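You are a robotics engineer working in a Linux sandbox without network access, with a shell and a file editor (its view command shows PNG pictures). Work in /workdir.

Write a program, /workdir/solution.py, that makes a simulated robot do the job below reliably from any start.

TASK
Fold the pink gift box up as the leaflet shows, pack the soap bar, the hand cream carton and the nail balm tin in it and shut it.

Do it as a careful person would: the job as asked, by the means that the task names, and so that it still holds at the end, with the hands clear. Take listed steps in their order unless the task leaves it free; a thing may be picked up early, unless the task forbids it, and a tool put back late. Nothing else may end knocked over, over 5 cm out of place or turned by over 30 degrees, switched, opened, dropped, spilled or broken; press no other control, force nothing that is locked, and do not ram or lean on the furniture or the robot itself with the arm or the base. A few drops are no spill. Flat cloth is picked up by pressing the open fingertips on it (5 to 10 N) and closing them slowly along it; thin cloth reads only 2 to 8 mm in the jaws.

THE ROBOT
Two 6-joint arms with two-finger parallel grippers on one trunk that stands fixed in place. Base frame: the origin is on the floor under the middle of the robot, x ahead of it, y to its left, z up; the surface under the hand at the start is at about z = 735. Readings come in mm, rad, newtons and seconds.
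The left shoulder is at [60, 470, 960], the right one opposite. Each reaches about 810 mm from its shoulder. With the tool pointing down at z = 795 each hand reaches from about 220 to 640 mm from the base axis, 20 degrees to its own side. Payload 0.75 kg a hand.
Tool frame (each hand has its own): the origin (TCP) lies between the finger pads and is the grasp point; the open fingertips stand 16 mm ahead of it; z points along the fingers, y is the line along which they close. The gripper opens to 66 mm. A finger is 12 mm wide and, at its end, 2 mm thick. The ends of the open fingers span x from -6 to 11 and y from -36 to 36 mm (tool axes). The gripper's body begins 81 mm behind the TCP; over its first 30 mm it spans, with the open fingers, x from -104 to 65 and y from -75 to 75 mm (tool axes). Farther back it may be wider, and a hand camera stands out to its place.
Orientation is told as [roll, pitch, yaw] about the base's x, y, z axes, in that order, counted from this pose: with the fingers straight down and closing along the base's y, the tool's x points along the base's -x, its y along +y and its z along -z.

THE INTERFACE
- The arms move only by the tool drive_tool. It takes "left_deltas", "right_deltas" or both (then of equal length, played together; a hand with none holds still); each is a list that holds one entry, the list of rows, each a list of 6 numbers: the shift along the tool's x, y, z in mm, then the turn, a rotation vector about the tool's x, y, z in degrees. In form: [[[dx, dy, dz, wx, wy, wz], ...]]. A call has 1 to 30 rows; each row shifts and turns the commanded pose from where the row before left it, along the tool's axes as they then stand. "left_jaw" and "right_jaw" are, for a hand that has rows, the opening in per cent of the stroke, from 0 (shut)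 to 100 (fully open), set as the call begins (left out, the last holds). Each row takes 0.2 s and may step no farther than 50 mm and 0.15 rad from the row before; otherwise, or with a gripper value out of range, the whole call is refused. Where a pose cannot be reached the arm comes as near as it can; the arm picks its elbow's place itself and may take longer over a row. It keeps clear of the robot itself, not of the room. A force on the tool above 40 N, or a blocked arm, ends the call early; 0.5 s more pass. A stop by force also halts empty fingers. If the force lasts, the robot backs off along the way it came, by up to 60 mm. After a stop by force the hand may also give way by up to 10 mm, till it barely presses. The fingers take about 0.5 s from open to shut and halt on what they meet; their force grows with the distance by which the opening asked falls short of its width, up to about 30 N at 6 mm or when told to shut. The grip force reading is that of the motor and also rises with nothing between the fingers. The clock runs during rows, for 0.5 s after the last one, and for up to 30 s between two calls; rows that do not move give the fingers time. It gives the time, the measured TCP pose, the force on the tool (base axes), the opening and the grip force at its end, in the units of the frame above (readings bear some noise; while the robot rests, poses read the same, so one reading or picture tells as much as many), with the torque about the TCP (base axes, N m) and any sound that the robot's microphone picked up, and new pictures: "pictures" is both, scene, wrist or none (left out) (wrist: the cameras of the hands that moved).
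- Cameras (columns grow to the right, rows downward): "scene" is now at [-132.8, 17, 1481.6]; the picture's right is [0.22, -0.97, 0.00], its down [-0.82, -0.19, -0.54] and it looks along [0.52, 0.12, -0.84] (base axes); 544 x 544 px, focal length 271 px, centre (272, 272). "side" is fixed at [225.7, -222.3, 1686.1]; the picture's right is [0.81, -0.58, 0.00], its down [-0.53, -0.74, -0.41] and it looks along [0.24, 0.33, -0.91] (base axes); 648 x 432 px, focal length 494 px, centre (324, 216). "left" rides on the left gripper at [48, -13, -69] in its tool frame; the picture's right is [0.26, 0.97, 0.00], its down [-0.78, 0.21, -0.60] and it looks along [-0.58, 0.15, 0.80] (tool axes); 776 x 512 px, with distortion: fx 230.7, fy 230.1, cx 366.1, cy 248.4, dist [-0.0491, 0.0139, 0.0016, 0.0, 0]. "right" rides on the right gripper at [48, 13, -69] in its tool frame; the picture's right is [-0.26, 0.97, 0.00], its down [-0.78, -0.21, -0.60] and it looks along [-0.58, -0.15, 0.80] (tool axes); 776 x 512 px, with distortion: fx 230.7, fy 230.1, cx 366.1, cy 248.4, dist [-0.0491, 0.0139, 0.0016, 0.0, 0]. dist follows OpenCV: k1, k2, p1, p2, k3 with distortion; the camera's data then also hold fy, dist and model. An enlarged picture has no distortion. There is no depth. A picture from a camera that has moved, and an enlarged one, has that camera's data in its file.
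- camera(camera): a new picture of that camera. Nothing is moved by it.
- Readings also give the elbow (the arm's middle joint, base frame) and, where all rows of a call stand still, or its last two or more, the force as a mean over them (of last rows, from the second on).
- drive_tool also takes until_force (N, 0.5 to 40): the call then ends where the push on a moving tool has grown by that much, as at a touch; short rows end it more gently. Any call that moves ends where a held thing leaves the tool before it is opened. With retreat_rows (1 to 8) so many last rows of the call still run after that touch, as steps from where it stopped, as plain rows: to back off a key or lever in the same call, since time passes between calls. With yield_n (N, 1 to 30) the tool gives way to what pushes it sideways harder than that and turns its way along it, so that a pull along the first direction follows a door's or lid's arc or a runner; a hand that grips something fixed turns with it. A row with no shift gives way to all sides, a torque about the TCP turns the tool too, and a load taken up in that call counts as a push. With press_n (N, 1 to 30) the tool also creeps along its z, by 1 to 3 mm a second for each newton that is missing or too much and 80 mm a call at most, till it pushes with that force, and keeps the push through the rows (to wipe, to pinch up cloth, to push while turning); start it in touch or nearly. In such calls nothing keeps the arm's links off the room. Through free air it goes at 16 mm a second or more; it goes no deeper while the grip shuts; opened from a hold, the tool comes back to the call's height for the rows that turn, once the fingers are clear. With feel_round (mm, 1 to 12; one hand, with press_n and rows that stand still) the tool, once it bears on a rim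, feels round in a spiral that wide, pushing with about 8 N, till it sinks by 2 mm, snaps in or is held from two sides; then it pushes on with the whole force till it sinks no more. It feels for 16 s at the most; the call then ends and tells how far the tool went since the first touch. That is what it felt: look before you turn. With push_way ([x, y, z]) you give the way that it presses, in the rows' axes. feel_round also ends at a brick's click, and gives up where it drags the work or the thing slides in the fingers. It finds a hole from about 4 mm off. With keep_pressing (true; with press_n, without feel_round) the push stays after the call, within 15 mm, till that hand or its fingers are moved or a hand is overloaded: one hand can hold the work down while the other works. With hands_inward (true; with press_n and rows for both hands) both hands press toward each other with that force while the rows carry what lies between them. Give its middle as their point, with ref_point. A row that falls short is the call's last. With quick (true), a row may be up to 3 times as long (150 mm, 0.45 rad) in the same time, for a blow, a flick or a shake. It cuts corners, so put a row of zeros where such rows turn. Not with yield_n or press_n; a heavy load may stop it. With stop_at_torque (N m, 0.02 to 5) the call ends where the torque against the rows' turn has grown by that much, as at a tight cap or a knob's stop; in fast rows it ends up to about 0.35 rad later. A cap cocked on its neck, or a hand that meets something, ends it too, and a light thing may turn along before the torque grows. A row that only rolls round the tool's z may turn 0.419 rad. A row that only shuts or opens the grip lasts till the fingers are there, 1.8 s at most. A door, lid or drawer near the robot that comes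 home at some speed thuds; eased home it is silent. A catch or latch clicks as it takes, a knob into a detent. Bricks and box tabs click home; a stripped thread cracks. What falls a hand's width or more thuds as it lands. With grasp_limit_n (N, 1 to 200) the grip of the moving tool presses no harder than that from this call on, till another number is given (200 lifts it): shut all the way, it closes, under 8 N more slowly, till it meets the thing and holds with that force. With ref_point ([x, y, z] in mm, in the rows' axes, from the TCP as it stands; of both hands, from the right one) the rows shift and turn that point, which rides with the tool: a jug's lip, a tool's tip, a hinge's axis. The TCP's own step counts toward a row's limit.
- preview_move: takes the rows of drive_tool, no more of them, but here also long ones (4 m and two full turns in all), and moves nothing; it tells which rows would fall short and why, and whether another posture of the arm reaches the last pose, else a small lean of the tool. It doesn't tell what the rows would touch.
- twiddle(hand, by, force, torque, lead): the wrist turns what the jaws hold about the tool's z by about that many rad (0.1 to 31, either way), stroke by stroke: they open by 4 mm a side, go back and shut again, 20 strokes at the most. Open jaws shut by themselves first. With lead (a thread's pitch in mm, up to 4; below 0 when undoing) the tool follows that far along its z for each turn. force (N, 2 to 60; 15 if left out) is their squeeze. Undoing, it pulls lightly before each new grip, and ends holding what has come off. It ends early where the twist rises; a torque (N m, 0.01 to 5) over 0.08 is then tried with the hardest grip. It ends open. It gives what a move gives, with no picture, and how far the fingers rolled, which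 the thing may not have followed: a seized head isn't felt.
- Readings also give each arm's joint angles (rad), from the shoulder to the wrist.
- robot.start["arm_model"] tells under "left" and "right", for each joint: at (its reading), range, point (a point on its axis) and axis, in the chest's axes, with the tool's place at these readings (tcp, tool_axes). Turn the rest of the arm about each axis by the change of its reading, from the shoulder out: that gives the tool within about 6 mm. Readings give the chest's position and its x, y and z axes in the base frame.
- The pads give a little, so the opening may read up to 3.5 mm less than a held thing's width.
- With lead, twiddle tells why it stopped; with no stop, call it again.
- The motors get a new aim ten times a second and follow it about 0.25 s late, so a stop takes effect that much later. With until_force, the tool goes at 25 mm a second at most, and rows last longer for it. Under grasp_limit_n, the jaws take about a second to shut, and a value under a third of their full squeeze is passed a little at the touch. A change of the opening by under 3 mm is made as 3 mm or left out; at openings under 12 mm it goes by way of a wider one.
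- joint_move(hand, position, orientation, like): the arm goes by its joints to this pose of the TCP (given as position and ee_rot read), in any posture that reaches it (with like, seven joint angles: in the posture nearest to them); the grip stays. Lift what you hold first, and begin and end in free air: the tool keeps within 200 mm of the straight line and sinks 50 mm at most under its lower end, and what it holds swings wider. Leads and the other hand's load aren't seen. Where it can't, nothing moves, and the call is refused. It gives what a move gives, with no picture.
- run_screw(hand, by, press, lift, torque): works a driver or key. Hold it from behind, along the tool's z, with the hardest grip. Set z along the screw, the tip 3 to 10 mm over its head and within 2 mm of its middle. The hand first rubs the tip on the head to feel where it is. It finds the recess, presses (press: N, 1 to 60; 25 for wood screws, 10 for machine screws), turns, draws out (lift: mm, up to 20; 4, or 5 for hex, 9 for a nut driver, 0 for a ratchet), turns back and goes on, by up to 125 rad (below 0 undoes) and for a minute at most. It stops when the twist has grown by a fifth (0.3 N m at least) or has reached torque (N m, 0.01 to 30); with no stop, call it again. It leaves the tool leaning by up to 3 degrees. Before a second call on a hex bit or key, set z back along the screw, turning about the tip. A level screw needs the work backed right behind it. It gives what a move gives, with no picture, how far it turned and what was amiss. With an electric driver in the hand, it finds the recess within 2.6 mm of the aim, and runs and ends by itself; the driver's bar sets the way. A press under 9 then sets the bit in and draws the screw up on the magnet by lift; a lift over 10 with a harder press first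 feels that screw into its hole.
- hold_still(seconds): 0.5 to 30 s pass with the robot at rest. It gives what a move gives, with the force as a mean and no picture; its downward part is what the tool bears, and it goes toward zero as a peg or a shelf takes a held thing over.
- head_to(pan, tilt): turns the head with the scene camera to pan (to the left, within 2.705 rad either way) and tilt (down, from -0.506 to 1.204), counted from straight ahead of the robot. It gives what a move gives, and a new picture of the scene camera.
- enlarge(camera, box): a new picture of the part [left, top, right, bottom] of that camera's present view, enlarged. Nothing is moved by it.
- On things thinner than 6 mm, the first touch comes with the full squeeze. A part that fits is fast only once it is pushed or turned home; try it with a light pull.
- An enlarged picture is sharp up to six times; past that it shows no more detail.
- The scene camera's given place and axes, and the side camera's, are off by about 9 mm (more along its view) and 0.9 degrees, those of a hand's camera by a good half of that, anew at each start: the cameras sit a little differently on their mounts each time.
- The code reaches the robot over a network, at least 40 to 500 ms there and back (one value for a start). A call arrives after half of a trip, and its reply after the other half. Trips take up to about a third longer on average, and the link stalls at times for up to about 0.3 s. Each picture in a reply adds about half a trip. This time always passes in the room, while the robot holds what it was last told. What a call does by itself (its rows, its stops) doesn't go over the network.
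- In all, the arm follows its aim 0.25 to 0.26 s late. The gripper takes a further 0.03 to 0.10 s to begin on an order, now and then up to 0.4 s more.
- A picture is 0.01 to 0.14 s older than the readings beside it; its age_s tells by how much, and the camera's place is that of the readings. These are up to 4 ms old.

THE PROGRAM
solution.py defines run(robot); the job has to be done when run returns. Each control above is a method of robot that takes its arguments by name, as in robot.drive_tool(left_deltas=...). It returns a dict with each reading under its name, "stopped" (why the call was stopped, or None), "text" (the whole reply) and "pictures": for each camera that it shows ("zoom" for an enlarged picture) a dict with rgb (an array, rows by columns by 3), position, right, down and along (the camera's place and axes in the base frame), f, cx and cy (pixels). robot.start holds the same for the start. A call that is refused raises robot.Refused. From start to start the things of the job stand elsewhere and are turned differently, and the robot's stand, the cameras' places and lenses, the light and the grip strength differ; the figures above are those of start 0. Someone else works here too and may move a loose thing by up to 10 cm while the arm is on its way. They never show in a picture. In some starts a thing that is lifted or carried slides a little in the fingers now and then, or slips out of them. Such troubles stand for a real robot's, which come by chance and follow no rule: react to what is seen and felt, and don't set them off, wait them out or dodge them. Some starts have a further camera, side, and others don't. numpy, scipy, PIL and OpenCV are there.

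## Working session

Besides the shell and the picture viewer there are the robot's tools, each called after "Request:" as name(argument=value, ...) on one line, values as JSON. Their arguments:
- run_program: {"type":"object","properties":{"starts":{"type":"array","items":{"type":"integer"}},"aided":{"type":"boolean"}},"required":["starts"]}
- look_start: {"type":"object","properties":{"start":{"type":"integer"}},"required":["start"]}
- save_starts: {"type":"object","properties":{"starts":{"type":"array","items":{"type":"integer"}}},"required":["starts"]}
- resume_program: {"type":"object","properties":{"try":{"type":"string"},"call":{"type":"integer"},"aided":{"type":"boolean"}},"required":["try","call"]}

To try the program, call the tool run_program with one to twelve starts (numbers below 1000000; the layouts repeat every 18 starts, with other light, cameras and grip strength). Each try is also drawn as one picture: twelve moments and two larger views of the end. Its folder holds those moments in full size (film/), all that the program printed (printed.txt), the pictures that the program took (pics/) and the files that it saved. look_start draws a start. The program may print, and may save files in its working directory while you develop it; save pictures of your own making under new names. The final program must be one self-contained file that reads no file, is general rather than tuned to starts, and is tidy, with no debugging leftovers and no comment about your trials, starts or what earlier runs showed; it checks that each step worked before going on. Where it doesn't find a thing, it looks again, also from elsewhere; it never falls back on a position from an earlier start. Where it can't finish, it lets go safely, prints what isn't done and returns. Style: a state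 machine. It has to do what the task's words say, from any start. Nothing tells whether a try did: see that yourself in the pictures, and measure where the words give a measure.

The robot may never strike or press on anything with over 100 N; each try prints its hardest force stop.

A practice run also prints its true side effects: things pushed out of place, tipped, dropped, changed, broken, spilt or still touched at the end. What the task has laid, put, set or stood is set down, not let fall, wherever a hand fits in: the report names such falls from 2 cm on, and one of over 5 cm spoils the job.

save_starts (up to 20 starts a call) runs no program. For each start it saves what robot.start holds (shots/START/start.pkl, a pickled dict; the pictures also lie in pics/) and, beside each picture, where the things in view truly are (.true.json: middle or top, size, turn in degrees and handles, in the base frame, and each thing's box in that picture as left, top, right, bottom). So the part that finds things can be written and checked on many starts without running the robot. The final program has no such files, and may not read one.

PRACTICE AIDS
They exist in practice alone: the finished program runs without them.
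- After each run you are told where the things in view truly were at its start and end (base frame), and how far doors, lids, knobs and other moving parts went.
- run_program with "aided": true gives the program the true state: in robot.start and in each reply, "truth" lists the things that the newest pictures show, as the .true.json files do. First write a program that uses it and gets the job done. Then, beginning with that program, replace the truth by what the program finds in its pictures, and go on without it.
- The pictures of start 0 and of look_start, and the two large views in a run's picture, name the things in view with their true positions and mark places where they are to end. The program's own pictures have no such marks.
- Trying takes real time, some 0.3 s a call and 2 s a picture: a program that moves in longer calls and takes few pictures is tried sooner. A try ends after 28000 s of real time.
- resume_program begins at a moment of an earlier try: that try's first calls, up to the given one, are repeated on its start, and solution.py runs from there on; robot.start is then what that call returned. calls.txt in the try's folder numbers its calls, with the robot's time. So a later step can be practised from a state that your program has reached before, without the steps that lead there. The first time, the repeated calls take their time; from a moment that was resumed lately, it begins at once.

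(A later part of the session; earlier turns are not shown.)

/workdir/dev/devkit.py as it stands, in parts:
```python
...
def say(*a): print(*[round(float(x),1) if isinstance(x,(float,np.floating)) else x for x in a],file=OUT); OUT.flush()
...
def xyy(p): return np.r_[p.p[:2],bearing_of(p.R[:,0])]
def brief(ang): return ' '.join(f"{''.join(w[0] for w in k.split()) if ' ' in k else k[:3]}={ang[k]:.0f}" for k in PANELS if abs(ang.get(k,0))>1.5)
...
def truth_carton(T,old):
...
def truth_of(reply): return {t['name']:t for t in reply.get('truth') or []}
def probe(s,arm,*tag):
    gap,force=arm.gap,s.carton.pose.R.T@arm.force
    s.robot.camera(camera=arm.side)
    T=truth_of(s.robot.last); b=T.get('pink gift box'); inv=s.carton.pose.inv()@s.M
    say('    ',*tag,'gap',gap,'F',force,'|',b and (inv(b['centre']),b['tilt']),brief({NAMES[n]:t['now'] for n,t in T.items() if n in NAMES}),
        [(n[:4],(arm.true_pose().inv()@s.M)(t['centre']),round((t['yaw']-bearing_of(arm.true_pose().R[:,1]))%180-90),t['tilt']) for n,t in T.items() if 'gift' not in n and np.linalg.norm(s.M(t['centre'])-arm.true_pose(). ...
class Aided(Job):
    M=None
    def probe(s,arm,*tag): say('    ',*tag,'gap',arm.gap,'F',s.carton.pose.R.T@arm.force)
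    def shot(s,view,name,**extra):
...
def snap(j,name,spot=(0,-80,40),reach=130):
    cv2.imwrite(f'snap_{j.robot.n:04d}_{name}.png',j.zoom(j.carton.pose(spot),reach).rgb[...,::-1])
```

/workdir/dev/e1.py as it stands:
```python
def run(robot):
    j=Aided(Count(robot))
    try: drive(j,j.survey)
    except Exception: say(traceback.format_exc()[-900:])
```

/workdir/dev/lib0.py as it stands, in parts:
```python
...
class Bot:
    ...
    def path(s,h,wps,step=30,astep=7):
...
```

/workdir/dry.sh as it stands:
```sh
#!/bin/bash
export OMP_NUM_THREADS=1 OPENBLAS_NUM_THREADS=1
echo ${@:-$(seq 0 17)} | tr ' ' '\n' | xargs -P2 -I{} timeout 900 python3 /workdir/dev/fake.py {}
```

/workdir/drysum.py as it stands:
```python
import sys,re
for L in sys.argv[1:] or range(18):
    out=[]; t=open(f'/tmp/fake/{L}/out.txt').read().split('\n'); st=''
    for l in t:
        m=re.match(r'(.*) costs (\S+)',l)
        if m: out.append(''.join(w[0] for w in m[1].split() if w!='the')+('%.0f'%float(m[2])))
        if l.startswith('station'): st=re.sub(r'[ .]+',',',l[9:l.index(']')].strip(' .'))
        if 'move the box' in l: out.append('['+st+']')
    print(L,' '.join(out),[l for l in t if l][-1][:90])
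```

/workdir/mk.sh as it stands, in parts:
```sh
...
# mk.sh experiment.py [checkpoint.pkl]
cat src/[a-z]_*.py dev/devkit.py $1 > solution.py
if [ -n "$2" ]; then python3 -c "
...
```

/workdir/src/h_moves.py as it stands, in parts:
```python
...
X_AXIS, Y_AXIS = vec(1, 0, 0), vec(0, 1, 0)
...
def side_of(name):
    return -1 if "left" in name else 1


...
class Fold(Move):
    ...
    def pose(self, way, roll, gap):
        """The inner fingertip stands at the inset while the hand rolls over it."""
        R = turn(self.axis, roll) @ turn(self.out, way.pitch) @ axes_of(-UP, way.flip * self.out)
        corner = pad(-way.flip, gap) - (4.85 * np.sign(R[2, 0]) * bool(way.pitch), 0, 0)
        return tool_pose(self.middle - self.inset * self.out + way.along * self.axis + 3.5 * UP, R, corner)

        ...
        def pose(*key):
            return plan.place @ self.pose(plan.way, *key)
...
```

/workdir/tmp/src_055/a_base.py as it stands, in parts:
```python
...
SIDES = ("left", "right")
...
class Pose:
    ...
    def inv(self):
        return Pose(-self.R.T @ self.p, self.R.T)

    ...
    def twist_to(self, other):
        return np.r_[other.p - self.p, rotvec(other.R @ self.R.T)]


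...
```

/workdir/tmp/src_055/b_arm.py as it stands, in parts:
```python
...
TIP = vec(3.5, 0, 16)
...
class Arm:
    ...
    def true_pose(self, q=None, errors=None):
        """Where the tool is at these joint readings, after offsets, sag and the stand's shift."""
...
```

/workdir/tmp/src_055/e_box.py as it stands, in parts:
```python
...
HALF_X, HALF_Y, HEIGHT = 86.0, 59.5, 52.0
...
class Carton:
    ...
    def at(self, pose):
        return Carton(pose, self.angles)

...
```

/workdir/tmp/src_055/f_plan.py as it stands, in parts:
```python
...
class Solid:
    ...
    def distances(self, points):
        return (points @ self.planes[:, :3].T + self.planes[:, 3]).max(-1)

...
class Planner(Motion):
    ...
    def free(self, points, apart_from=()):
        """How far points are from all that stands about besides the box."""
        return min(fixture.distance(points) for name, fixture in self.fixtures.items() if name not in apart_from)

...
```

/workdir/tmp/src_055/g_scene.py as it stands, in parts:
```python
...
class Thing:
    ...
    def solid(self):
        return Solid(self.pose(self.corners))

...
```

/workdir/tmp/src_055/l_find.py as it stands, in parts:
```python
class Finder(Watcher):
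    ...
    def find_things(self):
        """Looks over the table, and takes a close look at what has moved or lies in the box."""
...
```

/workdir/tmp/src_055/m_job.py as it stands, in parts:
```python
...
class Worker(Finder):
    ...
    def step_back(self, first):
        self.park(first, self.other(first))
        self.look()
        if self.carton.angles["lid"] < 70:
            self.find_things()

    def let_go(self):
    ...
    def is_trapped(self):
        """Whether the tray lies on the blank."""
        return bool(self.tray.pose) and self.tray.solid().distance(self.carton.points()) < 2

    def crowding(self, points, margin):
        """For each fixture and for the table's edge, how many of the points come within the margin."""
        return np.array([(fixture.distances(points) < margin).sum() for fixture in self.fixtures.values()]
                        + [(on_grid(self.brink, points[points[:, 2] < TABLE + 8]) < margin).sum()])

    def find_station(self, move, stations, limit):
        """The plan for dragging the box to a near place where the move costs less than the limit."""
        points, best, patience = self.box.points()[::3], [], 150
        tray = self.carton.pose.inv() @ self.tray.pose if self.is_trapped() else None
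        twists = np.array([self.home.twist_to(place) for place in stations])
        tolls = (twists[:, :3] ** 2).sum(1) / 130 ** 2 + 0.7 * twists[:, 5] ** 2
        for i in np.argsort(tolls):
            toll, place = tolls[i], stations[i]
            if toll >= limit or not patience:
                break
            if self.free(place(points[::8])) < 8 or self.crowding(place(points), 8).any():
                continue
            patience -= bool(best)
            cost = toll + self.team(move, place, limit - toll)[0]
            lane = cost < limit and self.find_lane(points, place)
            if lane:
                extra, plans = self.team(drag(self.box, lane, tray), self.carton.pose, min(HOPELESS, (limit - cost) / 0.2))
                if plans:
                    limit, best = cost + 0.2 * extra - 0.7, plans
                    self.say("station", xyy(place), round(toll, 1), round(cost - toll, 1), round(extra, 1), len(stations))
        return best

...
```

View /workdir/tmp/a.png

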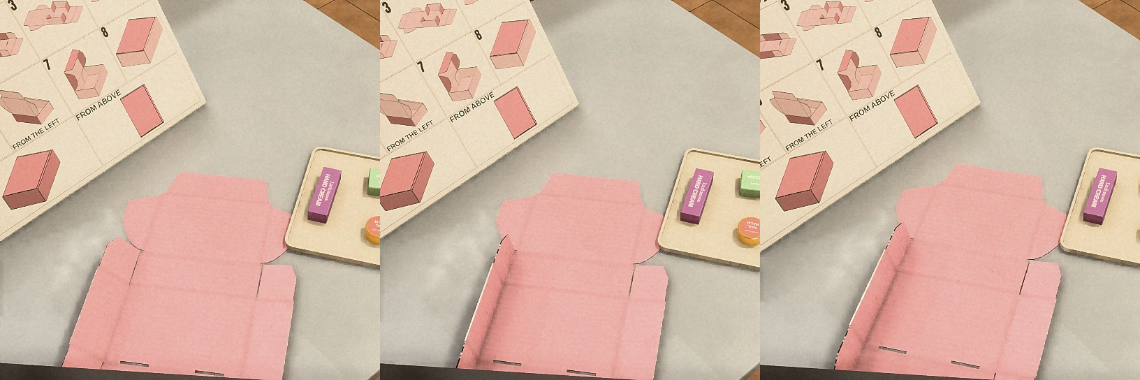

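```bash
cd /workdir && python3 - <<'E'
import sys,re; sys.path.insert(0,'dev'); from sub import sub
f='src/m_job.py'
sub(f,'''        tray = self.carton.pose.inv() @ self.tray.pose if self.is_trapped() else None
        twists = np.array([self.home.twist_to(place) for place in stations])
''','''        tray = self.carton.pose.inv() @ self.tray.pose if self.is_trapped() else None
        stations = self.pulling_free(stations) if tray else stations
        twists = np.reshape([self.home.twist_to(place) for place in stations], (-1, 6))
''')
sub(f,'''    def crowding(self''','''    def pulling_free(self, stations):
        """The places that pull on the part of the blank under the tray; a hand's hold is too weak to twist it free."""
        points = self.carton.points()
        caught = points[[self.tray.solid().distances(points).argmin()]]
        grips = [side_of(wall) * HALF_X * X_AXIS for wall in SIDES if self.carton.angles[wall] > 60]
        return [place for place in stations if (cdist(place(grips), caught) > cdist(self.carton.pose(grips), caught) + 25).all()]

    def crowding(self''')
sub(f,'''        if self.carton.angles["lid"] < 70:
            self.find_things()
''','''        if self.is_open():
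            self.find_things()

    def is_open(self):
        return self.carton.angles["back"] + self.carton.angles["lid"] < 95
''')
sub(f,'''        if self.carton.angles["lid"] < 70:
            return self.pack_gifts
''','''        if self.is_open():
            return self.pack_gifts
''')
sub('dev/devkit.py',"    def probe(s,arm,*tag): say('    ',*tag,'gap',arm.gap,'F',s.carton.pose.R.T@arm.force)",
"""    def probe(s,arm,*tag):
        row=['    ',*tag,'gap',arm.gap,'F',s.carton.pose.R.T@arm.force]
        if tag[0] in('ajar','ready','in','off'):
            snap(s,tag[0],(0,0,60),150); T=truth_of(s.robot.last)
            if T: c=truth_carton(T,s.carton.at(s.M.inv()@s.carton.pose)); row=['    ',tag[0],brief({k:c.angles[k] for k in('back','lid','flap','left wing','right wing')}),xyy(s.carton.pose.inv()@s.M@c.pose),(s.carton.pose.inv()@arm.true_pose())(TIP)]
        say(*row)""")
E
time ./dry.sh 4 8 13; python3 drysum.py | cut -c1-220 | sed -n '1,40p' | grep -i "^ *4\b\|^ *8\b\|^ *13\b\|L4\|L8\|L13"; ./mk.sh dev/e1.py
```

```text
3 fr1 fr1 fl5 fl10 [339,76,-76] fl0 frfe1 flbe2 flfe4 frbe7 rfwinf [363,12,-44] rfw3 bfwt1 rfwi2 fbw2 flw1 flwinf [315,44,-44] flw0 frw9 [339,12,4] frw2 frw3 ff1 ff3 sbu2 phcc0 psb0 pnbt0 slinf [339,12,-44] sl4 DONE 543 
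4 fl13 fl13 frinf [339,140,-76] fr1 fr2 frfe2 flbe1 flfe5 frbe9 [315,76,-28] frbe1 rfwinf [363,76,-44] rfw3 bfwt10 [291,44,4] bfwt1 rfwi5 fbw6 frw2 flwinf [315,76,-60] flw0 flw2 frw11 [291,76,-44] frw4 ff1 ff4 sbu17 [315
8 fr5 fr4 fl14 [339,236,-76] fl1 fl1 flbe4 flfe9 [363,204,-60] frbe1 flfe5 frfeinf [315,300,4] frfe2 rfwinf [339,236,-28] rfw2 bfwtinf [291,76,4] bfwt4 rfwi4 fbw4 frw4 flwinf [315,236,-60] flw0 flw0 frw3 ff1 ff4 sbu0 phc
10 fr0 fr1 fl2 fl1 flbe1 frfe1 flfe4 frbe5 rfw5 bfwt3 rfwi2 fbw3 flwinf [363,-20,-28] flw0 flw2 frwinf [363,-52,4] frw1 frw3 ff0 ff3 sbu3 phcc0 psb1 pnbt0 slinf [339,12,-44] sl4 DONE 529 1353.4 19.5
13 fr15 fr15 fl24 [363,300,-124] fl1 fl1 flfe8 flbe8 [339,140,-60] flbe1 frbe3 frfe4 rfwinf [363,140,-44] rfw3 bfwt10 [315,44,-12] bfwt2 rfwi4 fbw4 frw5 frw5 flwinf [267,140,-76] flw0 flw2 ff1 ff4 sbu15 [291,140,-76] sbu
14 fl4 fl7 fr24 [315,-20,-92] fr1 fr2 frbe1 flbe1 flfe2 frfeinf [339,-20,-92] frfe1 rfw19 [363,12,-124] rfw4 bfwt2 rfwi2 fbw3 flwinf [267,44,-76] flw1 flw4 frwinf [291,44,-140] frw0 frw5 ff0 ff4 sbu24 [291,-20,-108] sbu0
real	0m56.475s
user	1m28.175s
sys	0m0.372s
```

Request:
run_program(starts=[46,49,51,52,56,60,36,37,39,40,43,44], aided=true)

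```text
start 46: the program ran to its end; ended at 2086 s after 822 calls; force stops 0; side effects: none; picture: runs/060_start46/film.png
truly, at the start (base frame, mm): pink gift box middle [360.0, -26.0, 736.0], turned -50.0 degrees; soap bar middle [662.0, -126.0, 749.0], turned 165.0 degrees; pink gift box inside top [361.0, -26.0, 737.0], turned -50.0 degrees; hand cream carton middle [564.0, -137.0, 749.0], turned -113.0 degrees; nail balm tin middle [630.0, -210.0, 748.0], turned 159.0 degrees; pink gift box left back ear middle [354.0, 114.0, 736.0], turned to 0.0 degrees (shut 90.0, open 0.0); pink gift box left side middle [288.0, 60.0, 736.0], turned to -0.0 degrees (shut 90.0, open 0.0); pink gift box right front ear middle [364.0, -167.0, 736.0], turned to -0.0 degrees (shut 90.0, open 0.0); pink gift box back wall middle [426.0, 28.0, 736.0], turned to -0.0 degrees (shut 90.0, open 0.0); pink gift box left lid wing middle [426.0, 161.0, 736.0], turned to 0.0 degrees (shut 90.0, open 0.0); pink gift box left front ear middle [222.0, 4.0, 736.0], turned to -0.0 degrees (shut 90.0, open 0.0); pink gift box lid middle [489.0, 81.0, 736.0], turned to -0.0 degrees (shut 90.0, open 0.0); pink gift box inner wall middle [250.0, -117.0, 736.0], turned to -0.0 degrees (shut 90.0, open 0.0); pink gift box wall top middle [272.0, -99.0, 736.0], turned to -0.0 degrees (shut 90.0, open 0.0); pink gift box right side middle [431.0, -113.0, 736.0], turned to -0.0 degrees (shut 90.0, open 0.0); pink gift box front wall middle [294.0, -81.0, 736.0], turned to -0.0 degrees (shut 90.0, open 0.0)
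truly, at the end (base frame, mm): pink gift box middle [332.0, 7.0, 736.0], turned -46.0 degrees; soap bar middle [306.0, 37.0, 747.0], turned 131.0 degrees; pink gift box inside top [333.0, 8.0, 737.0], turned -46.0 degrees; hand cream carton middle [342.0, 0.0, 747.0], turned -135.0 degrees; nail balm tin middle [372.0, -26.0, 746.0], turned 99.0 degrees; pink gift box left back ear middle [333.0, 89.0, 762.0], turned to 89.5 degrees (shut 90.0, open 0.0); pink gift box left lid wing middle [278.0, 67.0, 768.0], turned to 96.7 degrees (shut 90.0, open 0.0); pink gift box right front ear middle [330.0, -73.0, 762.0], turned to 89.6 degrees (shut 90.0, open 0.0); pink gift box left side middle [272.0, 69.0, 762.0], turned to 89.5 degrees (shut 90.0, open 0.0); pink gift box back wall middle [375.0, 50.0, 762.0], turned to 87.7 degrees (shut 90.0, open 0.0); pink gift box wall top middle [291.0, -33.0, 788.0], turned to 88.2 degrees (shut 90.0, open 0.0); pink gift box right side middle [392.0, -54.0, 762.0], turned to 89.4 degrees (shut 90.0, open 0.0); pink gift box right lid wing middle [390.0, -49.0, 768.0], turned to 95.0 degrees (shut 90.0, open 0.0)
truly, parts that move: pink gift box left back ear turns from 90 (shut) to 0 (open) degrees: 0 at the start, -6.4 to 147.2 on the way, 89.5 at the end; pink gift box left side turns from 90 (shut) to 0 (open) degrees: -0 at the start, -0 to 143.2 on the way, 89.5 at the end; pink gift box right front ear turns from 90 (shut) to 0 (open) degrees: -0 at the start, -10.4 to 146.8 on the way, 89.6 at the end; pink gift box back wall turns from 90 (shut) to 0 (open) degrees: -0 at the start, -4.6 to 90.5 on the way, 87.7 at the end; pink gift box left lid wing turns from 90 (shut) to 0 (open) degrees: 0 at the start, 0 to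 162 on the way, 96.7 at the end; pink gift box left front ear turns from 90 (shut) to 0 (open) degrees: -0 at the start, -6.4 to 149.4 on the way, 89.6 at the end; pink gift box lid turns from 90 (shut) to 0 (open) degrees: -0 at the start, -0.4 to 92.7 on the way, 92.6 at the end; pink gift box inner wall turns from 90 (shut) to 0 (open) degrees: -0 at the start, -0 to 97.8 on the way, 91 at the end

start 49: the program ran to its end; ended at 471 s after 209 calls; force stops 0; side effects: none; picture: runs/060_start49/film.png
truly, at the start (base frame, mm): pink gift box middle [274.0, 149.0, 736.0], turned -81.0 degrees; soap bar middle [547.0, -81.0, 750.0], turned 82.0 degrees; pink gift box inside top [275.0, 149.0, 737.0], turned -81.0 degrees; hand cream carton middle [526.0, 16.0, 751.0], turned 164.0 degrees; nail balm tin middle [460.0, -58.0, 749.0], turned 76.0 degrees; pink gift box back wall middle [359.0, 163.0, 736.0], turned to -0.0 degrees (shut 90.0, open 0.0); pink gift box lid middle [440.0, 177.0, 736.0], turned to 0.0 degrees (shut 90.0, open 0.0); pink gift box left back ear middle [340.0, 273.0, 736.0], turned to -0.0 degrees (shut 90.0, open 0.0); pink gift box left lid wing middle [426.0, 278.0, 736.0], turned to -0.0 degrees (shut 90.0, open 0.0); pink gift box left side middle [256.0, 260.0, 736.0], turned to -0.0 degrees (shut 90.0, open 0.0); pink gift box right back ear middle [376.0, 53.0, 736.0], turned to -0.0 degrees (shut 90.0, open 0.0); pink gift box right lid wing middle [460.0, 77.0, 736.0], turned to -0.1 degrees (shut 90.0, open 0.0); pink gift box lid flap middle [516.0, 189.0, 736.0], turned to 0.0 degrees (shut 90.0, open 0.0); pink gift box right side middle [293.0, 38.0, 736.0], turned to 0.0 degrees (shut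 90.0, open 0.0); pink gift box front wall middle [190.0, 135.0, 736.0], turned to 0.0 degrees (shut 90.0, open 0.0); pink gift box left front ear middle [171.0, 245.0, 736.0], turned to 0.0 degrees (shut 90.0, open 0.0)
truly, at the end (base frame, mm): pink gift box middle [278.0, 163.0, 737.0], turned -84.0 degrees; soap bar middle [546.0, -79.0, 750.0], turned 82.0 degrees; pink gift box inside top [280.0, 163.0, 738.0], turned -84.0 degrees; hand cream carton middle [524.0, 17.0, 751.0], turned 164.0 degrees; nail balm tin middle [459.0, -57.0, 749.0], turned 76.0 degrees; pink gift box left back ear middle [352.0, 283.0, 736.0], turned to 0.2 degrees (shut 90.0, open 0.0); pink gift box left side middle [267.0, 274.0, 737.0], turned to 0.0 degrees (shut 90.0, open 0.0); pink gift box left lid wing middle [438.0, 281.0, 736.0], turned to 0.0 degrees (shut 90.0, open 0.0); pink gift box left front ear middle [181.0, 265.0, 738.0], turned to 0.0 degrees (shut 90.0, open 0.0); gift box leaflet middle [611.0, 423.0, 868.0], turned -39.0 degrees; pink gift box back wall middle [364.0, 172.0, 736.0], turned to 0.2 degrees (shut 90.0, open 0.0); pink gift box lid middle [445.0, 180.0, 736.0], turned to 0.3 degrees (shut 90.0, open 0.0); pink gift box front wall middle [193.0, 154.0, 738.0], turned to -0.0 degrees (shut 90.0, open 0.0); pink gift box lid flap middle [523.0, 188.0, 736.0], turned to 0.0 degrees (shut 90.0, open 0.0); pink gift box right back ear middle [373.0, 71.0, 757.0], turned to 0.1 degrees (shut 90.0, open 0.0); pink gift box right side middle [289.0, 62.0, 758.0], turned to 53.2 degrees (shut 90.0, open 0.0)
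truly, parts that move: pink gift box back wall turns from 90 (shut) to 0 (open) degrees: -0 at the start, -0 to 0.2 on the way, 0.2 at the end; pink gift box lid turns from 90 (shut) to 0 (open) degrees: 0 at the start, -0.1 to 0.3 on the way, 0.3 at the end; pink gift box left back ear turns from 90 (shut) to 0 (open) degrees: -0 at the start, -0 to 0.2 on the way, 0.2 at the end; pink gift box left lid wing turns from 90 (shut) to 0 (open) degrees: -0 at the start, -0 to -0 on the way, 0 at the end; pink gift box left side turns from 90 (shut) to 0 (open) degrees: -0 at the start, -0 to 0.1 on the way, 0 at the end; pink gift box right back ear turns from 90 (shut) to 0 (open) degrees: -0 at the start, -0 to 0.1 on the way, 0.1 at the end; pink gift box right lid wing turns from 90 (shut) to 0 (open) degrees: -0.1 at the start, -0.1 to -0 on the way, -0 at the end; pink gift box lid flap turns from 90 (shut) to 0 (open) degrees: 0 at the start, 0 to 0 on the way, 0 at the end

start 51: the program ran to its end; ended at 1202 s after 513 calls; force stops 1, the hardest at 45 N; side effects: none; picture: runs/060_start51/film.png
truly, at the start (base frame, mm): pink gift box middle [360.0, 236.0, 736.0], turned -55.0 degrees; soap bar middle [477.0, -120.0, 749.0], turned -26.0 degrees; pink gift box inside top [361.0, 237.0, 737.0], turned -55.0 degrees; hand cream carton middle [575.0, -129.0, 749.0], turned 56.0 degrees; nail balm tin middle [524.0, -44.0, 748.0], turned -32.0 degrees; gift goods tray middle [531.0, -101.0, 739.0], turned -32.0 degrees; pink gift box right side middle [424.0, 144.0, 736.0], turned to -0.0 degrees (shut 90.0, open 0.0); pink gift box front wall middle [289.0, 187.0, 736.0], turned to -0.0 degrees (shut 90.0, open 0.0); pink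 gift box back wall middle [430.0, 285.0, 736.0], turned to -0.0 degrees (shut 90.0, open 0.0); pink gift box right front ear middle [353.0, 95.0, 736.0], turned to -0.0 degrees (shut 90.0, open 0.0); pink gift box wall top middle [266.0, 171.0, 736.0], turned to -0.0 degrees (shut 90.0, open 0.0); pink gift box right back ear middle [493.0, 194.0, 736.0], turned to 0.0 degrees (shut 90.0, open 0.0); pink gift box inner wall middle [243.0, 155.0, 736.0], turned to -0.0 degrees (shut 90.0, open 0.0); pink gift box left side middle [295.0, 328.0, 736.0], turned to -0.0 degrees (shut 90.0, open 0.0); pink gift box left front ear middle [225.0, 278.0, 736.0], turned to -0.0 degrees (shut 90.0, open 0.0); pink gift box left back ear middle [365.0, 377.0, 736.0], turned to 0.0 degrees (shut 90.0, open 0.0)
truly, at the end (base frame, mm): pink gift box middle [349.0, 110.0, 736.0], turned -60.0 degrees; soap bar middle [477.0, -120.0, 749.0], turned -26.0 degrees; pink gift box inside top [350.0, 111.0, 737.0], turned -60.0 degrees; hand cream carton middle [575.0, -129.0, 749.0], turned 56.0 degrees; nail balm tin middle [524.0, -44.0, 748.0], turned -32.0 degrees; pink gift box left lid wing middle [445.0, 284.0, 736.0], turned to 0.1 degrees (shut 90.0, open 0.0); pink gift box left back ear middle [368.0, 193.0, 765.0], turned to 87.3 degrees (shut 90.0, open 0.0); pink gift box left side middle [304.0, 187.0, 762.0], turned to 82.3 degrees (shut 90.0, open 0.0); pink gift box left front ear middle [268.0, 133.0, 765.0], turned to 86.6 degrees (shut 90.0, open 0.0); gift box leaflet middle [670.0, 439.0, 868.0], turned -52.0 degrees; pink gift box lid middle [494.0, 194.0, 736.0], turned to 0.0 degrees (shut 90.0, open 0.0); pink gift box back wall middle [423.0, 153.0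, 736.0], turned to -0.1 degrees (shut 90.0, open 0.0); pink gift box lid flap middle [561.0, 234.0, 736.0], turned to 0.2 degrees (shut 90.0, open 0.0); pink gift box right back ear middle [433.0, 83.0, 768.0], turned to 87.2 degrees (shut 90.0, open 0.0); pink gift box inner wall middle [258.0, 57.0, 797.0], turned to 1.4 degrees (shut 90.0, open 0.0); pink gift box front wall middle [280.0, 69.0, 752.0], turned to 37.1 degrees (shut 90.0, open 0.0)
truly, parts that move: pink gift box right side turns from 90 (shut) to 0 (open) degrees: -0 at the start, -0 to 146.5 on the way, 75.8 at the end; pink gift box front wall turns from 90 (shut) to 0 (open) degrees: -0 at the start, -2.4 to 70.3 on the way, 37.1 at the end; pink gift box back wall turns from 90 (shut) to 0 (open) degrees: -0 at the start, -1.4 to 0.9 on the way, -0.1 at the end; pink gift box right front ear turns from 90 (shut) to 0 (open) degrees: -0 at the start, -11.7 to 147.7 on the way, 74.1 at the end; pink gift box wall top turns from 90 (shut) to 0 (open) degrees: -0 at the start, -0.2 to 79.1 on the way, 42.6 at the end; pink gift box right back ear turns from 90 (shut) to 0 (open) degrees: 0 at the start, -12 to 147.8 on the way, 87.2 at the end; pink gift box inner wall turns from 90 (shut) to 0 (open) degrees: -0 at the start, -0 to 14.2 on the way, 1.4 at the end; pink gift box left side turns from 90 (shut) to 0 (open) degrees: -0 at the start, -0 to 146.9 on the way, 82.3 at the end

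start 52: the program ran to its end; ended at 2431 s after 980 calls; force stops 1, the hardest at 48 N; side effects: none; picture: runs/060_start52/film.png
truly, at the start (base frame, mm): pink gift box middle [316.0, 256.0, 736.0], turned -66.0 degrees; soap bar middle [522.0, 39.0, 749.0], turned -71.0 degrees; pink gift box inside top [317.0, 256.0, 737.0], turned -66.0 degrees; hand cream carton middle [585.0, -36.0, 749.0], turned 11.0 degrees; nail balm tin middle [609.0, 59.0, 748.0], turned -77.0 degrees; pink gift box right front ear middle [282.0, 119.0, 736.0], turned to -0.0 degrees (shut 90.0, open 0.0); pink gift box lid middle [470.0, 323.0, 736.0], turned to -0.0 degrees (shut 90.0, open 0.0); pink gift box back wall middle [394.0, 290.0, 736.0], turned to -0.0 degrees (shut 90.0, open 0.0); pink gift box left lid wing middle [432.0, 418.0, 736.0], turned to 0.0 degrees (shut 90.0, open 0.0); pink gift box left back ear middle [349.0, 392.0, 736.0], turned to 0.0 degrees (shut 90.0, open 0.0); pink gift box right side middle [361.0, 153.0, 736.0], turned to -0.0 degrees (shut 90.0, open 0.0); pink gift box lid flap middle [541.0, 354.0, 736.0], turned to -0.0 degrees (shut 90.0, open 0.0); pink gift box right lid wing middle [513.0, 231.0, 736.0], turned to 0.0 degrees (shut 90.0, open 0.0); pink gift box right back ear middle [439.0, 188.0, 736.0], turned to 0.0 degrees (shut 90.0, open 0.0); gift box leaflet middle [601.0, 528.0, 868.0], turned -40.0 degrees; gift goods tray middle [573.0, 14.0, 739.0], turned -77.0 degrees
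truly, at the end (base frame, mm): pink gift box middle [332.0, 105.0, 736.0], turned -44.0 degrees; soap bar middle [303.0, 134.0, 747.0], turned -45.0 degrees; pink gift box inside top [333.0, 106.0, 737.0], turned -44.0 degrees; hand cream carton middle [341.0, 100.0, 747.0], turned 46.0 degrees; nail balm tin middle [365.0, 76.0, 746.0], turned -78.0 degrees; pink gift box left back ear middle [330.0, 187.0, 762.0], turned to 89.5 degrees (shut 90.0, open 0.0); gift box leaflet middle [601.0, 528.0, 868.0], turned -40.0 degrees; pink gift box left lid wing middle [275.0, 162.0, 768.0], turned to 95.5 degrees (shut 90.0, open 0.0); pink gift box left side middle [270.0, 164.0, 762.0], turned to 89.7 degrees (shut 90.0, open 0.0); pink gift box back wall middle [374.0, 149.0, 762.0], turned to 87.7 degrees (shut 90.0, open 0.0); pink gift box lid middle [336.0, 109.0, 788.0], turned to 92.5 degrees (shut 90.0, open 0.0); pink gift box left front ear middle [251.0, 103.0, 762.0], turned to 89.6 degrees (shut 90.0, open 0.0); pink gift box right back ear middle [414.0, 106.0, 762.0], turned to 89.5 degrees (shut 90.0, open 0.0); pink gift box wall top middle [292.0, 63.0, 788.0], turned to 88.9 degrees (shut 90.0, open 0.0); pink gift box lid flap middle [297.0, 68.0, 766.0], turned to 87.3 degrees (shut 90.0, open 0.0); pink gift box inner wall middle [294.0, 65.0, 762.0], turned to 90.3 degrees (shut 90.0, open 0.0)
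truly, parts that move: pink gift box right front ear turns from 90 (shut) to 0 (open) degrees: -0 at the start, -9.1 to 147.6 on the way, 89.6 at the end; pink gift box lid turns from 90 (shut) to 0 (open) degrees: -0 at the start, -0.4 to 92.7 on the way, 92.5 at the end; pink gift box back wall turns from 90 (shut) to 0 (open) degrees: -0 at the start, -1.3 to 90.5 on the way, 87.7 at the end; pink gift box left lid wing turns from 90 (shut) to 0 (open) degrees: 0 at the start, 0 to 160.1 on the way, 95.5 at the end; pink gift box left back ear turns from 90 (shut) to 0 (open) degrees: 0 at the start, -20.7 to 147.9 on the way, 89.5 at the end; pink gift box right side turns from 90 (shut) to 0 (open) degrees: -0 at the start, -0 to 145.2 on the way, 89.1 at the end; pink gift box lid flap turns from 90 (shut) to 0 (open) degrees: -0 at the start, -0 to 117.1 on the way, 87.3 at the end; pink gift box right lid wing turns from 90 (shut) to 0 (open) degrees: 0 at the start, 0 to 159.8 on the way, 95.3 at the end

start 56: the program ran to its end; ended at 1725 s after 764 calls; force stops 0; side effects: none; picture: runs/060_start56/film.png
truly, at the start (base frame, mm): pink gift box middle [312.0, 28.0, 736.0], turned -80.0 degrees; soap bar middle [482.0, -274.0, 749.0], turned 122.0 degrees; pink gift box inside top [313.0, 28.0, 737.0], turned -80.0 degrees; hand cream carton middle [402.0, -216.0, 749.0], turned -156.0 degrees; nail balm tin middle [401.0, -314.0, 748.0], turned 116.0 degrees; pink gift box back wall middle [396.0, 43.0, 736.0], turned to -0.0 degrees (shut 90.0, open 0.0); gift goods tray middle [425.0, -262.0, 739.0], turned 116.0 degrees; pink gift box left side middle [291.0, 138.0, 736.0], turned to -0.0 degrees (shut 90.0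, open 0.0); pink gift box left back ear middle [375.0, 153.0, 736.0], turned to 0.0 degrees (shut 90.0, open 0.0); pink gift box right side middle [332.0, -82.0, 736.0], turned to -0.0 degrees (shut 90.0, open 0.0); pink gift box lid middle [477.0, 58.0, 736.0], turned to -0.0 degrees (shut 90.0, open 0.0); pink gift box right back ear middle [415.0, -67.0, 736.0], turned to 0.0 degrees (shut 90.0, open 0.0); pink gift box front wall middle [227.0, 12.0, 736.0], turned to -0.0 degrees (shut 90.0, open 0.0); pink gift box wall top middle [199.0, 7.0, 736.0], turned to -0.0 degrees (shut 90.0, open 0.0); pink gift box left lid wing middle [461.0, 159.0, 736.0], turned to 0.0 degrees (shut 90.0, open 0.0); pink gift box left front ear middle [206.0, 122.0, 736.0], turned to -0.0 degrees (shut 90.0, open 0.0)
truly, at the end (base frame, mm): pink gift box middle [287.0, 113.0, 771.0], turned -61.0 degrees; soap bar middle [482.0, -274.0, 749.0], turned 122.0 degrees; pink gift box inside top [289.0, 113.0, 771.0], turned -61.0 degrees; hand cream carton middle [402.0, -216.0, 749.0], turned -156.0 degrees; nail balm tin middle [401.0, -314.0, 748.0], turned 116.0 degrees; pink gift box left lid wing middle [388.0, 260.0, 755.0], turned to 94.7 degrees (shut 90.0, open 0.0); pink gift box left side middle [260.0, 196.0, 792.0], turned to 90.1 degrees (shut 90.0, open 0.0); gift goods tray middle [425.0, -262.0, 739.0], turned 116.0 degrees; pink gift box left back ear middle [314.0, 194.0, 757.0], turned to 86.9 degrees (shut 90.0, open 0.0); pink gift box left front ear middle [233.0, 148.0, 826.0], turned to 89.6 degrees (shut 90.0, open 0.0); pink gift box lid flap middle [485.0, 221.0, 753.0], turned to 52.1 degrees (shut 90.0, open 0.0); pink gift box wall top middle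 [274.0, 105.0, 847.0], turned to 88.4 degrees (shut 90.0, open 0.0); pink gift box lid middle [424.0, 188.0, 736.0], turned to -0.0 degrees (shut 90.0, open 0.0); pink gift box inner wall middle [262.0, 99.0, 825.0], turned to 90.8 degrees (shut 90.0, open 0.0); pink gift box front wall middle [259.0, 97.0, 828.0], turned to 89.5 degrees (shut 90.0, open 0.0); pink gift box back wall middle [352.0, 148.0, 736.0], turned to 36.3 degrees (shut 90.0, open 0.0)
truly, parts that move: pink gift box back wall turns from 90 (shut) to 0 (open) degrees: -0 at the start, -4.8 to 85.7 on the way, 36.3 at the end; pink gift box left side turns from 90 (shut) to 0 (open) degrees: -0 at the start, -0 to 148.6 on the way, 90.1 at the end; pink gift box left back ear turns from 90 (shut) to 0 (open) degrees: 0 at the start, -26.9 to 147.9 on the way, 86.9 at the end; pink gift box right side turns from 90 (shut) to 0 (open) degrees: -0 at the start, -0 to 149.3 on the way, 90 at the end; pink gift box lid turns from 90 (shut) to 0 (open) degrees: -0 at the start, -0.5 to 3.7 on the way, -0 at the end; pink gift box right back ear turns from 90 (shut) to 0 (open) degrees: 0 at the start, -27.7 to 149.1 on the way, 87 at the end; pink gift box front wall turns from 90 (shut) to 0 (open) degrees: -0 at the start, -0 to 90.5 on the way, 89.5 at the end; pink gift box wall top turns from 90 (shut) to 0 (open) degrees: -0 at the start, -0 to 102.8 on the way, 88.4 at the end

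start 60: the program ran to its end; ended at 2230 s after 903 calls; force stops 0; side effects: none; picture: runs/060_start60/film.png
truly, at the start (base frame, mm): pink gift box middle [333.0, 71.0, 736.0], turned -55.0 degrees; soap bar middle [610.0, -45.0, 749.0], turned -149.0 degrees; pink gift box inside top [334.0, 72.0, 737.0], turned -55.0 degrees; hand cream carton middle [549.0, -123.0, 749.0], turned -67.0 degrees; nail balm tin middle [648.0, -127.0, 748.0], turned -155.0 degrees; pink gift box left back ear middle [339.0, 211.0, 736.0], turned to 0.0 degrees (shut 90.0, open 0.0); pink gift box back wall middle [404.0, 120.0, 736.0], turned to -0.0 degrees (shut 90.0, open 0.0); pink gift box left lid wing middle [415.0, 252.0, 736.0], turned to 0.0 degrees (shut 90.0, open 0.0); pink gift box lid middle [471.0, 167.0, 736.0], turned to -0.0 degrees (shut 90.0, open 0.0); pink gift box left side middle [269.0, 163.0, 736.0], turned to -0.0 degrees (shut 90.0, open 0.0); pink gift box lid flap middle [535.0, 212.0, 736.0], turned to -0.0 degrees (shut 90.0, open 0.0); pink gift box right back ear middle [467.0, 28.0, 736.0], turned to 0.0 degrees (shut 90.0, open 0.0); pink gift box right lid wing middle [532.0, 86.0, 736.0], turned to 0.0 degrees (shut 90.0, open 0.0); pink gift box left front ear middle [199.0, 113.0, 736.0], turned to -0.0 degrees (shut 90.0, open 0.0); pink gift box front wall middle [263.0, 22.0, 736.0], turned to -0.0 degrees (shut 90.0, open 0.0); pink gift box right side middle [398.0, -21.0, 736.0], turned to -0.0 degrees (shut 90.0, open 0.0)
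truly, at the end (base frame, mm): pink gift box middle [340.0, 69.0, 736.0], turned -44.0 degrees; soap bar middle [312.0, 100.0, 747.0], turned -44.0 degrees; pink gift box inside top [340.0, 69.0, 737.0], turned -44.0 degrees; hand cream carton middle [343.0, 65.0, 747.0], turned -134.0 degrees; nail balm tin middle [376.0, 34.0, 746.0], turned -54.0 degrees; pink gift box left back ear middle [338.0, 150.0, 762.0], turned to 89.5 degrees (shut 90.0, open 0.0); pink gift box left lid wing middle [284.0, 127.0, 768.0], turned to 96.2 degrees (shut 90.0, open 0.0); pink gift box left side middle [278.0, 129.0, 762.0], turned to 90.0 degrees (shut 90.0, open 0.0); pink gift box back wall middle [382.0, 112.0, 762.0], turned to 87.7 degrees (shut 90.0, open 0.0); pink gift box lid middle [344.0, 73.0, 788.0], turned to 92.6 degrees (shut 90.0, open 0.0); pink gift box left front ear middle [259.0, 67.0, 762.0], turned to 89.6 degrees (shut 90.0, open 0.0); pink gift box right back ear middle [422.0, 69.0, 762.0], turned to 89.5 degrees (shut 90.0, open 0.0); gift box leaflet middle [711.0, 312.0, 868.0], turned -50.0 degrees; pink gift box wall top middle [299.0, 27.0, 788.0], turned to 87.8 degrees (shut 90.0, open 0.0)
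truly, parts that move: pink gift box left back ear turns from 90 (shut) to 0 (open) degrees: 0 at the start, -27.8 to 147.7 on the way, 89.5 at the end; pink gift box back wall turns from 90 (shut) to 0 (open) degrees: -0 at the start, -2.5 to 90.5 on the way, 87.7 at the end; pink gift box left lid wing turns from 90 (shut) to 0 (open) degrees: 0 at the start, 0 to 161.2 on the way, 96.2 at the end; pink gift box lid turns from 90 (shut) to 0 (open) degrees: -0 at the start, -0.3 to 92.7 on the way, 92.6 at the end; pink gift box left side turns from 90 (shut) to 0 (open) degrees: -0 at the start, -0 to 150.1 on the way, 90 at the end; pink gift box lid flap turns from 90 (shut) to 0 (open) degrees: -0 at the start, -0 to 115.5 on the way, 87.3 at the end; pink gift box right back ear turns from 90 (shut) to 0 (open) degrees: 0 at the start, -21.2 to 148 on the way, 89.5 at the end; pink gift box right lid wing turns from 90 (shut) to 0 (open) degrees: 0 at the start, 0 to 162.5 on the way, 97.1 at the end

start 36: the program ran to its end; ended at 1857 s after 822 calls; force stops 0; side effects: none; picture: runs/060_start36/film.png
truly, at the start (base frame, mm): pink gift box middle [323.0, 90.0, 736.0], turned -52.0 degrees; soap bar middle [606.0, -127.0, 749.0], turned 80.0 degrees; pink gift box inside top [323.0, 91.0, 737.0], turned -52.0 degrees; hand cream carton middle [586.0, -31.0, 749.0], turned 162.0 degrees; nail balm tin middle [519.0, -103.0, 748.0], turned 74.0 degrees; pink gift box left lid wing middle [396.0, 275.0, 736.0], turned to 0.0 degrees (shut 90.0, open 0.0); pink gift box lid middle [455.0, 192.0, 736.0], turned to -0.0 degrees (shut 90.0, open 0.0); pink gift box left back ear middle [322.0, 230.0, 736.0], turned to 0.0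 degrees (shut 90.0, open 0.0); pink gift box back wall middle [390.0, 142.0, 736.0], turned to -0.0 degrees (shut 90.0, open 0.0); pink gift box lid flap middle [517.0, 240.0, 736.0], turned to -0.0 degrees (shut 90.0, open 0.0); pink gift box right front ear middle [322.0, -51.0, 736.0], turned to -0.0 degrees (shut 90.0, open 0.0); pink gift box left side middle [254.0, 179.0, 736.0], turned to -0.0 degrees (shut 90.0, open 0.0); pink gift box right lid wing middle [520.0, 114.0, 736.0], turned to 0.0 degrees (shut 90.0, open 0.0); pink gift box right side middle [391.0, 1.0, 736.0], turned to -0.0 degrees (shut 90.0, open 0.0); pink gift box right back ear middle [458.0, 53.0, 736.0], turned to 0.0 degrees (shut 90.0, open 0.0); gift goods tray middle [572.0, -81.0, 739.0], turned 74.0 degrees
truly, at the end (base frame, mm): pink gift box middle [332.0, 12.0, 736.0], turned -27.0 degrees; soap bar middle [368.0, -8.0, 747.0], turned -25.0 degrees; pink gift box inside top [333.0, 13.0, 737.0], turned -27.0 degrees; hand cream carton middle [323.0, 16.0, 747.0], turned -117.0 degrees; nail balm tin middle [287.0, 35.0, 746.0], turned -147.0 degrees; pink gift box left back ear middle [306.0, 90.0, 762.0], turned to 89.5 degrees (shut 90.0, open 0.0); pink gift box back wall middle [359.0, 67.0, 762.0], turned to 87.7 degrees (shut 90.0, open 0.0); gift box leaflet middle [712.0, 292.0, 868.0], turned -67.0 degrees; pink gift box right front ear middle [357.0, -65.0, 762.0], turned to 89.6 degrees (shut 90.0, open 0.0); pink gift box left lid wing middle [262.0, 50.0, 768.0], turned to 98.2 degrees (shut 90.0, open 0.0); pink gift box wall top middle [306.0, -39.0, 788.0], turned to 89.3 degrees (shut 90.0, open 0.0); pink gift box left side middle [255.0, 51.0, 762.0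], turned to 90.2 degrees (shut 90.0, open 0.0)
truly, parts that move: pink gift box left lid wing turns from 90 (shut) to 0 (open) degrees: 0 at the start, 0 to 164.4 on the way, 98.2 at the end; pink gift box lid turns from 90 (shut) to 0 (open) degrees: -0 at the start, -0.2 to 92.9 on the way, 92.9 at the end; pink gift box left back ear turns from 90 (shut) to 0 (open) degrees: 0 at the start, -29.7 to 147.5 on the way, 89.5 at the end; pink gift box back wall turns from 90 (shut) to 0 (open) degrees: -0 at the start, -2.3 to 90.5 on the way, 87.7 at the end; pink gift box lid flap turns from 90 (shut) to 0 (open) degrees: -0 at the start, -0 to 118.8 on the way, 87 at the end; pink gift box right front ear turns from 90 (shut) to 0 (open) degrees: -0 at the start, -12.1 to 147.4 on the way, 89.6 at the end; pink gift box left side turns from 90 (shut) to 0 (open) degrees: -0 at the start, -0 to 150.5 on the way, 90.2 at the end; pink gift box right lid wing turns from 90 (shut) to 0 (open) degrees: 0 at the start, 0 to 160.6 on the way, 95.8 at the end

start 37: the program ran to its end; ended at 2649 s after 1016 calls; force stops 0; side effects: none; picture: runs/060_start37/film.png
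truly, at the start (base frame, mm): pink gift box middle [359.0, 99.0, 736.0], turned -65.0 degrees; soap bar middle [534.0, -245.0, 749.0], turned -14.0 degrees; pink gift box inside top [360.0, 100.0, 737.0], turned -65.0 degrees; hand cream carton middle [632.0, -233.0, 749.0], turned 68.0 degrees; nail balm tin middle [565.0, -161.0, 748.0], turned -20.0 degrees; pink gift box back wall middle [437.0, 135.0, 736.0], turned to -0.0 degrees (shut 90.0, open 0.0); pink gift box left back ear middle [389.0, 236.0, 736.0], turned to 0.0 degrees (shut 90.0, open 0.0); pink gift box left side middle [312.0, 201.0, 736.0], turned to -0.0 degrees (shut 90.0, open 0.0); pink gift box lid middle [511.0, 170.0, 736.0], turned to -0.0 degrees (shut 90.0, open 0.0); pink gift box front wall middle [281.0, 63.0, 736.0], turned to -0.0 degrees (shut 90.0, open 0.0); pink gift box right back ear middle [483.0, 33.0, 736.0], turned to 0.0 degrees (shut 90.0, open 0.0); pink gift box right side middle [406.0, -3.0, 736.0], turned to -0.0 degrees (shut 90.0, open 0.0); pink gift box left lid wing middle [471.0, 263.0, 736.0], turned to 0.0 degrees (shut 90.0, open 0.0); pink gift box left front ear middle [234.0, 164.0, 736.0], turned to -0.0 degrees (shut 90.0, open 0.0); pink gift box wall top middle [256.0, 51.0, 736.0], turned to -0.0 degrees (shut 90.0, open 0.0); pink gift box right front ear middle [328.0, -39.0, 736.0], turned to -0.0 degrees (shut 90.0, open 0.0)
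truly, at the end (base frame, mm): pink gift box middle [380.0, 102.0, 736.0], turned -45.0 degrees; soap bar middle [336.0, 125.0, 747.0], turned 148.0 degrees; pink gift box inside top [380.0, 103.0, 737.0], turned -45.0 degrees; hand cream carton middle [387.0, 98.0, 747.0], turned 44.0 degrees; nail balm tin middle [414.0, 45.0, 746.0], turned 67.0 degrees; pink gift box left lid wing middle [379.0, 216.0, 810.0], turned to 95.4 degrees (shut 90.0, open 0.0); pink gift box lid flap middle [429.0, 152.0, 870.0], turned to 68.4 degrees (shut 90.0, open 0.0); pink gift box lid middle [450.0, 173.0, 810.0], turned to 77.9 degrees (shut 90.0, open 0.0); pink gift box left back ear middle [373.0, 180.0, 762.0], turned to 103.6 degrees (shut 90.0, open 0.0); pink gift box left side middle [318.0, 163.0, 762.0], turned to 88.8 degrees (shut 90.0, open 0.0); pink gift box back wall middle [439.0, 162.0, 745.0], turned to 20.7 degrees (shut 90.0, open 0.0); pink gift box left front ear middle [299.0, 102.0, 762.0], turned to 89.9 degrees (shut 90.0, open 0.0); pink gift box right lid wing middle [493.0, 103.0, 810.0], turned to 96.9 degrees (shut 90.0, open 0.0); pink gift box wall top middle [339.0, 61.0, 788.0], turned to 83.0 degrees (shut 90.0, open 0.0); pink gift box right back ear middle [458.0, 96.0, 762.0], turned to 103.6 degrees (shut 90.0, open 0.0); gift goods tray middle [583.0, -215.0, 739.0], turned -20.0 degrees
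truly, parts that move: pink gift box back wall turns from 90 (shut) to 0 (open) degrees: -0 at the start, -4.2 to 90.5 on the way, 20.7 at the end; pink gift box left back ear turns from 90 (shut) to 0 (open) degrees: 0 at the start, -27.6 to 172 on the way, 103.6 at the end; pink gift box left side turns from 90 (shut) to 0 (open) degrees: -0 at the start, -0 to 148.8 on the way, 88.8 at the end; pink gift box lid turns from 90 (shut) to 0 (open) degrees: -0 at the start, -0.5 to 126.6 on the way, 77.9 at the end; pink gift box front wall turns from 90 (shut) to 0 (open) degrees: -0 at the start, -2.8 to 89.6 on the way, 89.5 at the end; pink gift box right back ear turns from 90 (shut) to 0 (open) degrees: 0 at the start, -12 to 172 on the way, 103.6 at the end; pink gift box right side turns from 90 (shut) to 0 (open) degrees: -0 at the start, -0 to 145.5 on the way, 88.8 at the end; pink gift box left lid wing turns from 90 (shut) to 0 (open) degrees: 0 at the start, 0 to 159.3 on the way, 95.4 at the end

start 39: the program ran to its end; ended at 2014 s after 878 calls; force stops 0; side effects: none; picture: runs/060_start39/film.png
truly, at the start (base frame, mm): pink gift box middle [337.0, 20.0, 736.0], turned -51.0 degrees; soap bar middle [641.0, -215.0, 749.0], turned 122.0 degrees; pink gift box inside top [338.0, 20.0, 737.0], turned -51.0 degrees; hand cream carton middle [562.0, -156.0, 749.0], turned -156.0 degrees; nail balm tin middle [561.0, -255.0, 748.0], turned 116.0 degrees; pink gift box back wall middle [404.0, 73.0, 736.0], turned to -0.0 degrees (shut 90.0, open 0.0); pink gift box left back ear middle [334.0, 160.0, 736.0], turned to 0.0 degrees (shut 90.0, open 0.0); pink gift box left side middle [267.0, 107.0, 736.0], turned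 to -0.0 degrees (shut 90.0, open 0.0); pink gift box lid middle [468.0, 124.0, 736.0], turned to -0.0 degrees (shut 90.0, open 0.0); pink gift box front wall middle [270.0, -34.0, 736.0], turned to -0.0 degrees (shut 90.0, open 0.0); pink gift box left lid wing middle [407.0, 206.0, 736.0], turned to 0.0 degrees (shut 90.0, open 0.0); pink gift box left front ear middle [200.0, 53.0, 736.0], turned to -0.0 degrees (shut 90.0, open 0.0); pink gift box right back ear middle [473.0, -14.0, 736.0], turned to 0.0 degrees (shut 90.0, open 0.0); pink gift box right side middle [407.0, -68.0, 736.0], turned to -0.0 degrees (shut 90.0, open 0.0); pink gift box wall top middle [248.0, -52.0, 736.0], turned to -0.0 degrees (shut 90.0, open 0.0); pink gift box inner wall middle [226.0, -69.0, 736.0], turned to -0.0 degrees (shut 90.0, open 0.0)
truly, at the end (base frame, mm): pink gift box middle [300.0, 52.0, 736.0], turned -44.0 degrees; soap bar middle [273.0, 80.0, 747.0], turned -44.0 degrees; pink gift box inside top [301.0, 53.0, 737.0], turned -44.0 degrees; hand cream carton middle [310.0, 46.0, 747.0], turned -134.0 degrees; nail balm tin middle [337.0, 15.0, 746.0], turned 153.0 degrees; pink gift box left back ear middle [299.0, 134.0, 762.0], turned to 89.5 degrees (shut 90.0, open 0.0); pink gift box left lid wing middle [244.0, 111.0, 768.0], turned to 94.7 degrees (shut 90.0, open 0.0); gift box leaflet middle [677.0, 320.0, 868.0], turned -53.0 degrees; pink gift box left side middle [239.0, 113.0, 762.0], turned to 90.0 degrees (shut 90.0, open 0.0); pink gift box back wall middle [343.0, 96.0, 762.0], turned to 87.7 degrees (shut 90.0, open 0.0); gift goods tray middle [585.0, -202.0, 739.0], turned 116.0 degrees; pink gift box lid middle [304.0, 56.0, 787.0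], turned to 93.0 degrees (shut 90.0, open 0.0); pink gift box right back ear middle [382.0, 53.0, 762.0], turned to 89.5 degrees (shut 90.0, open 0.0)
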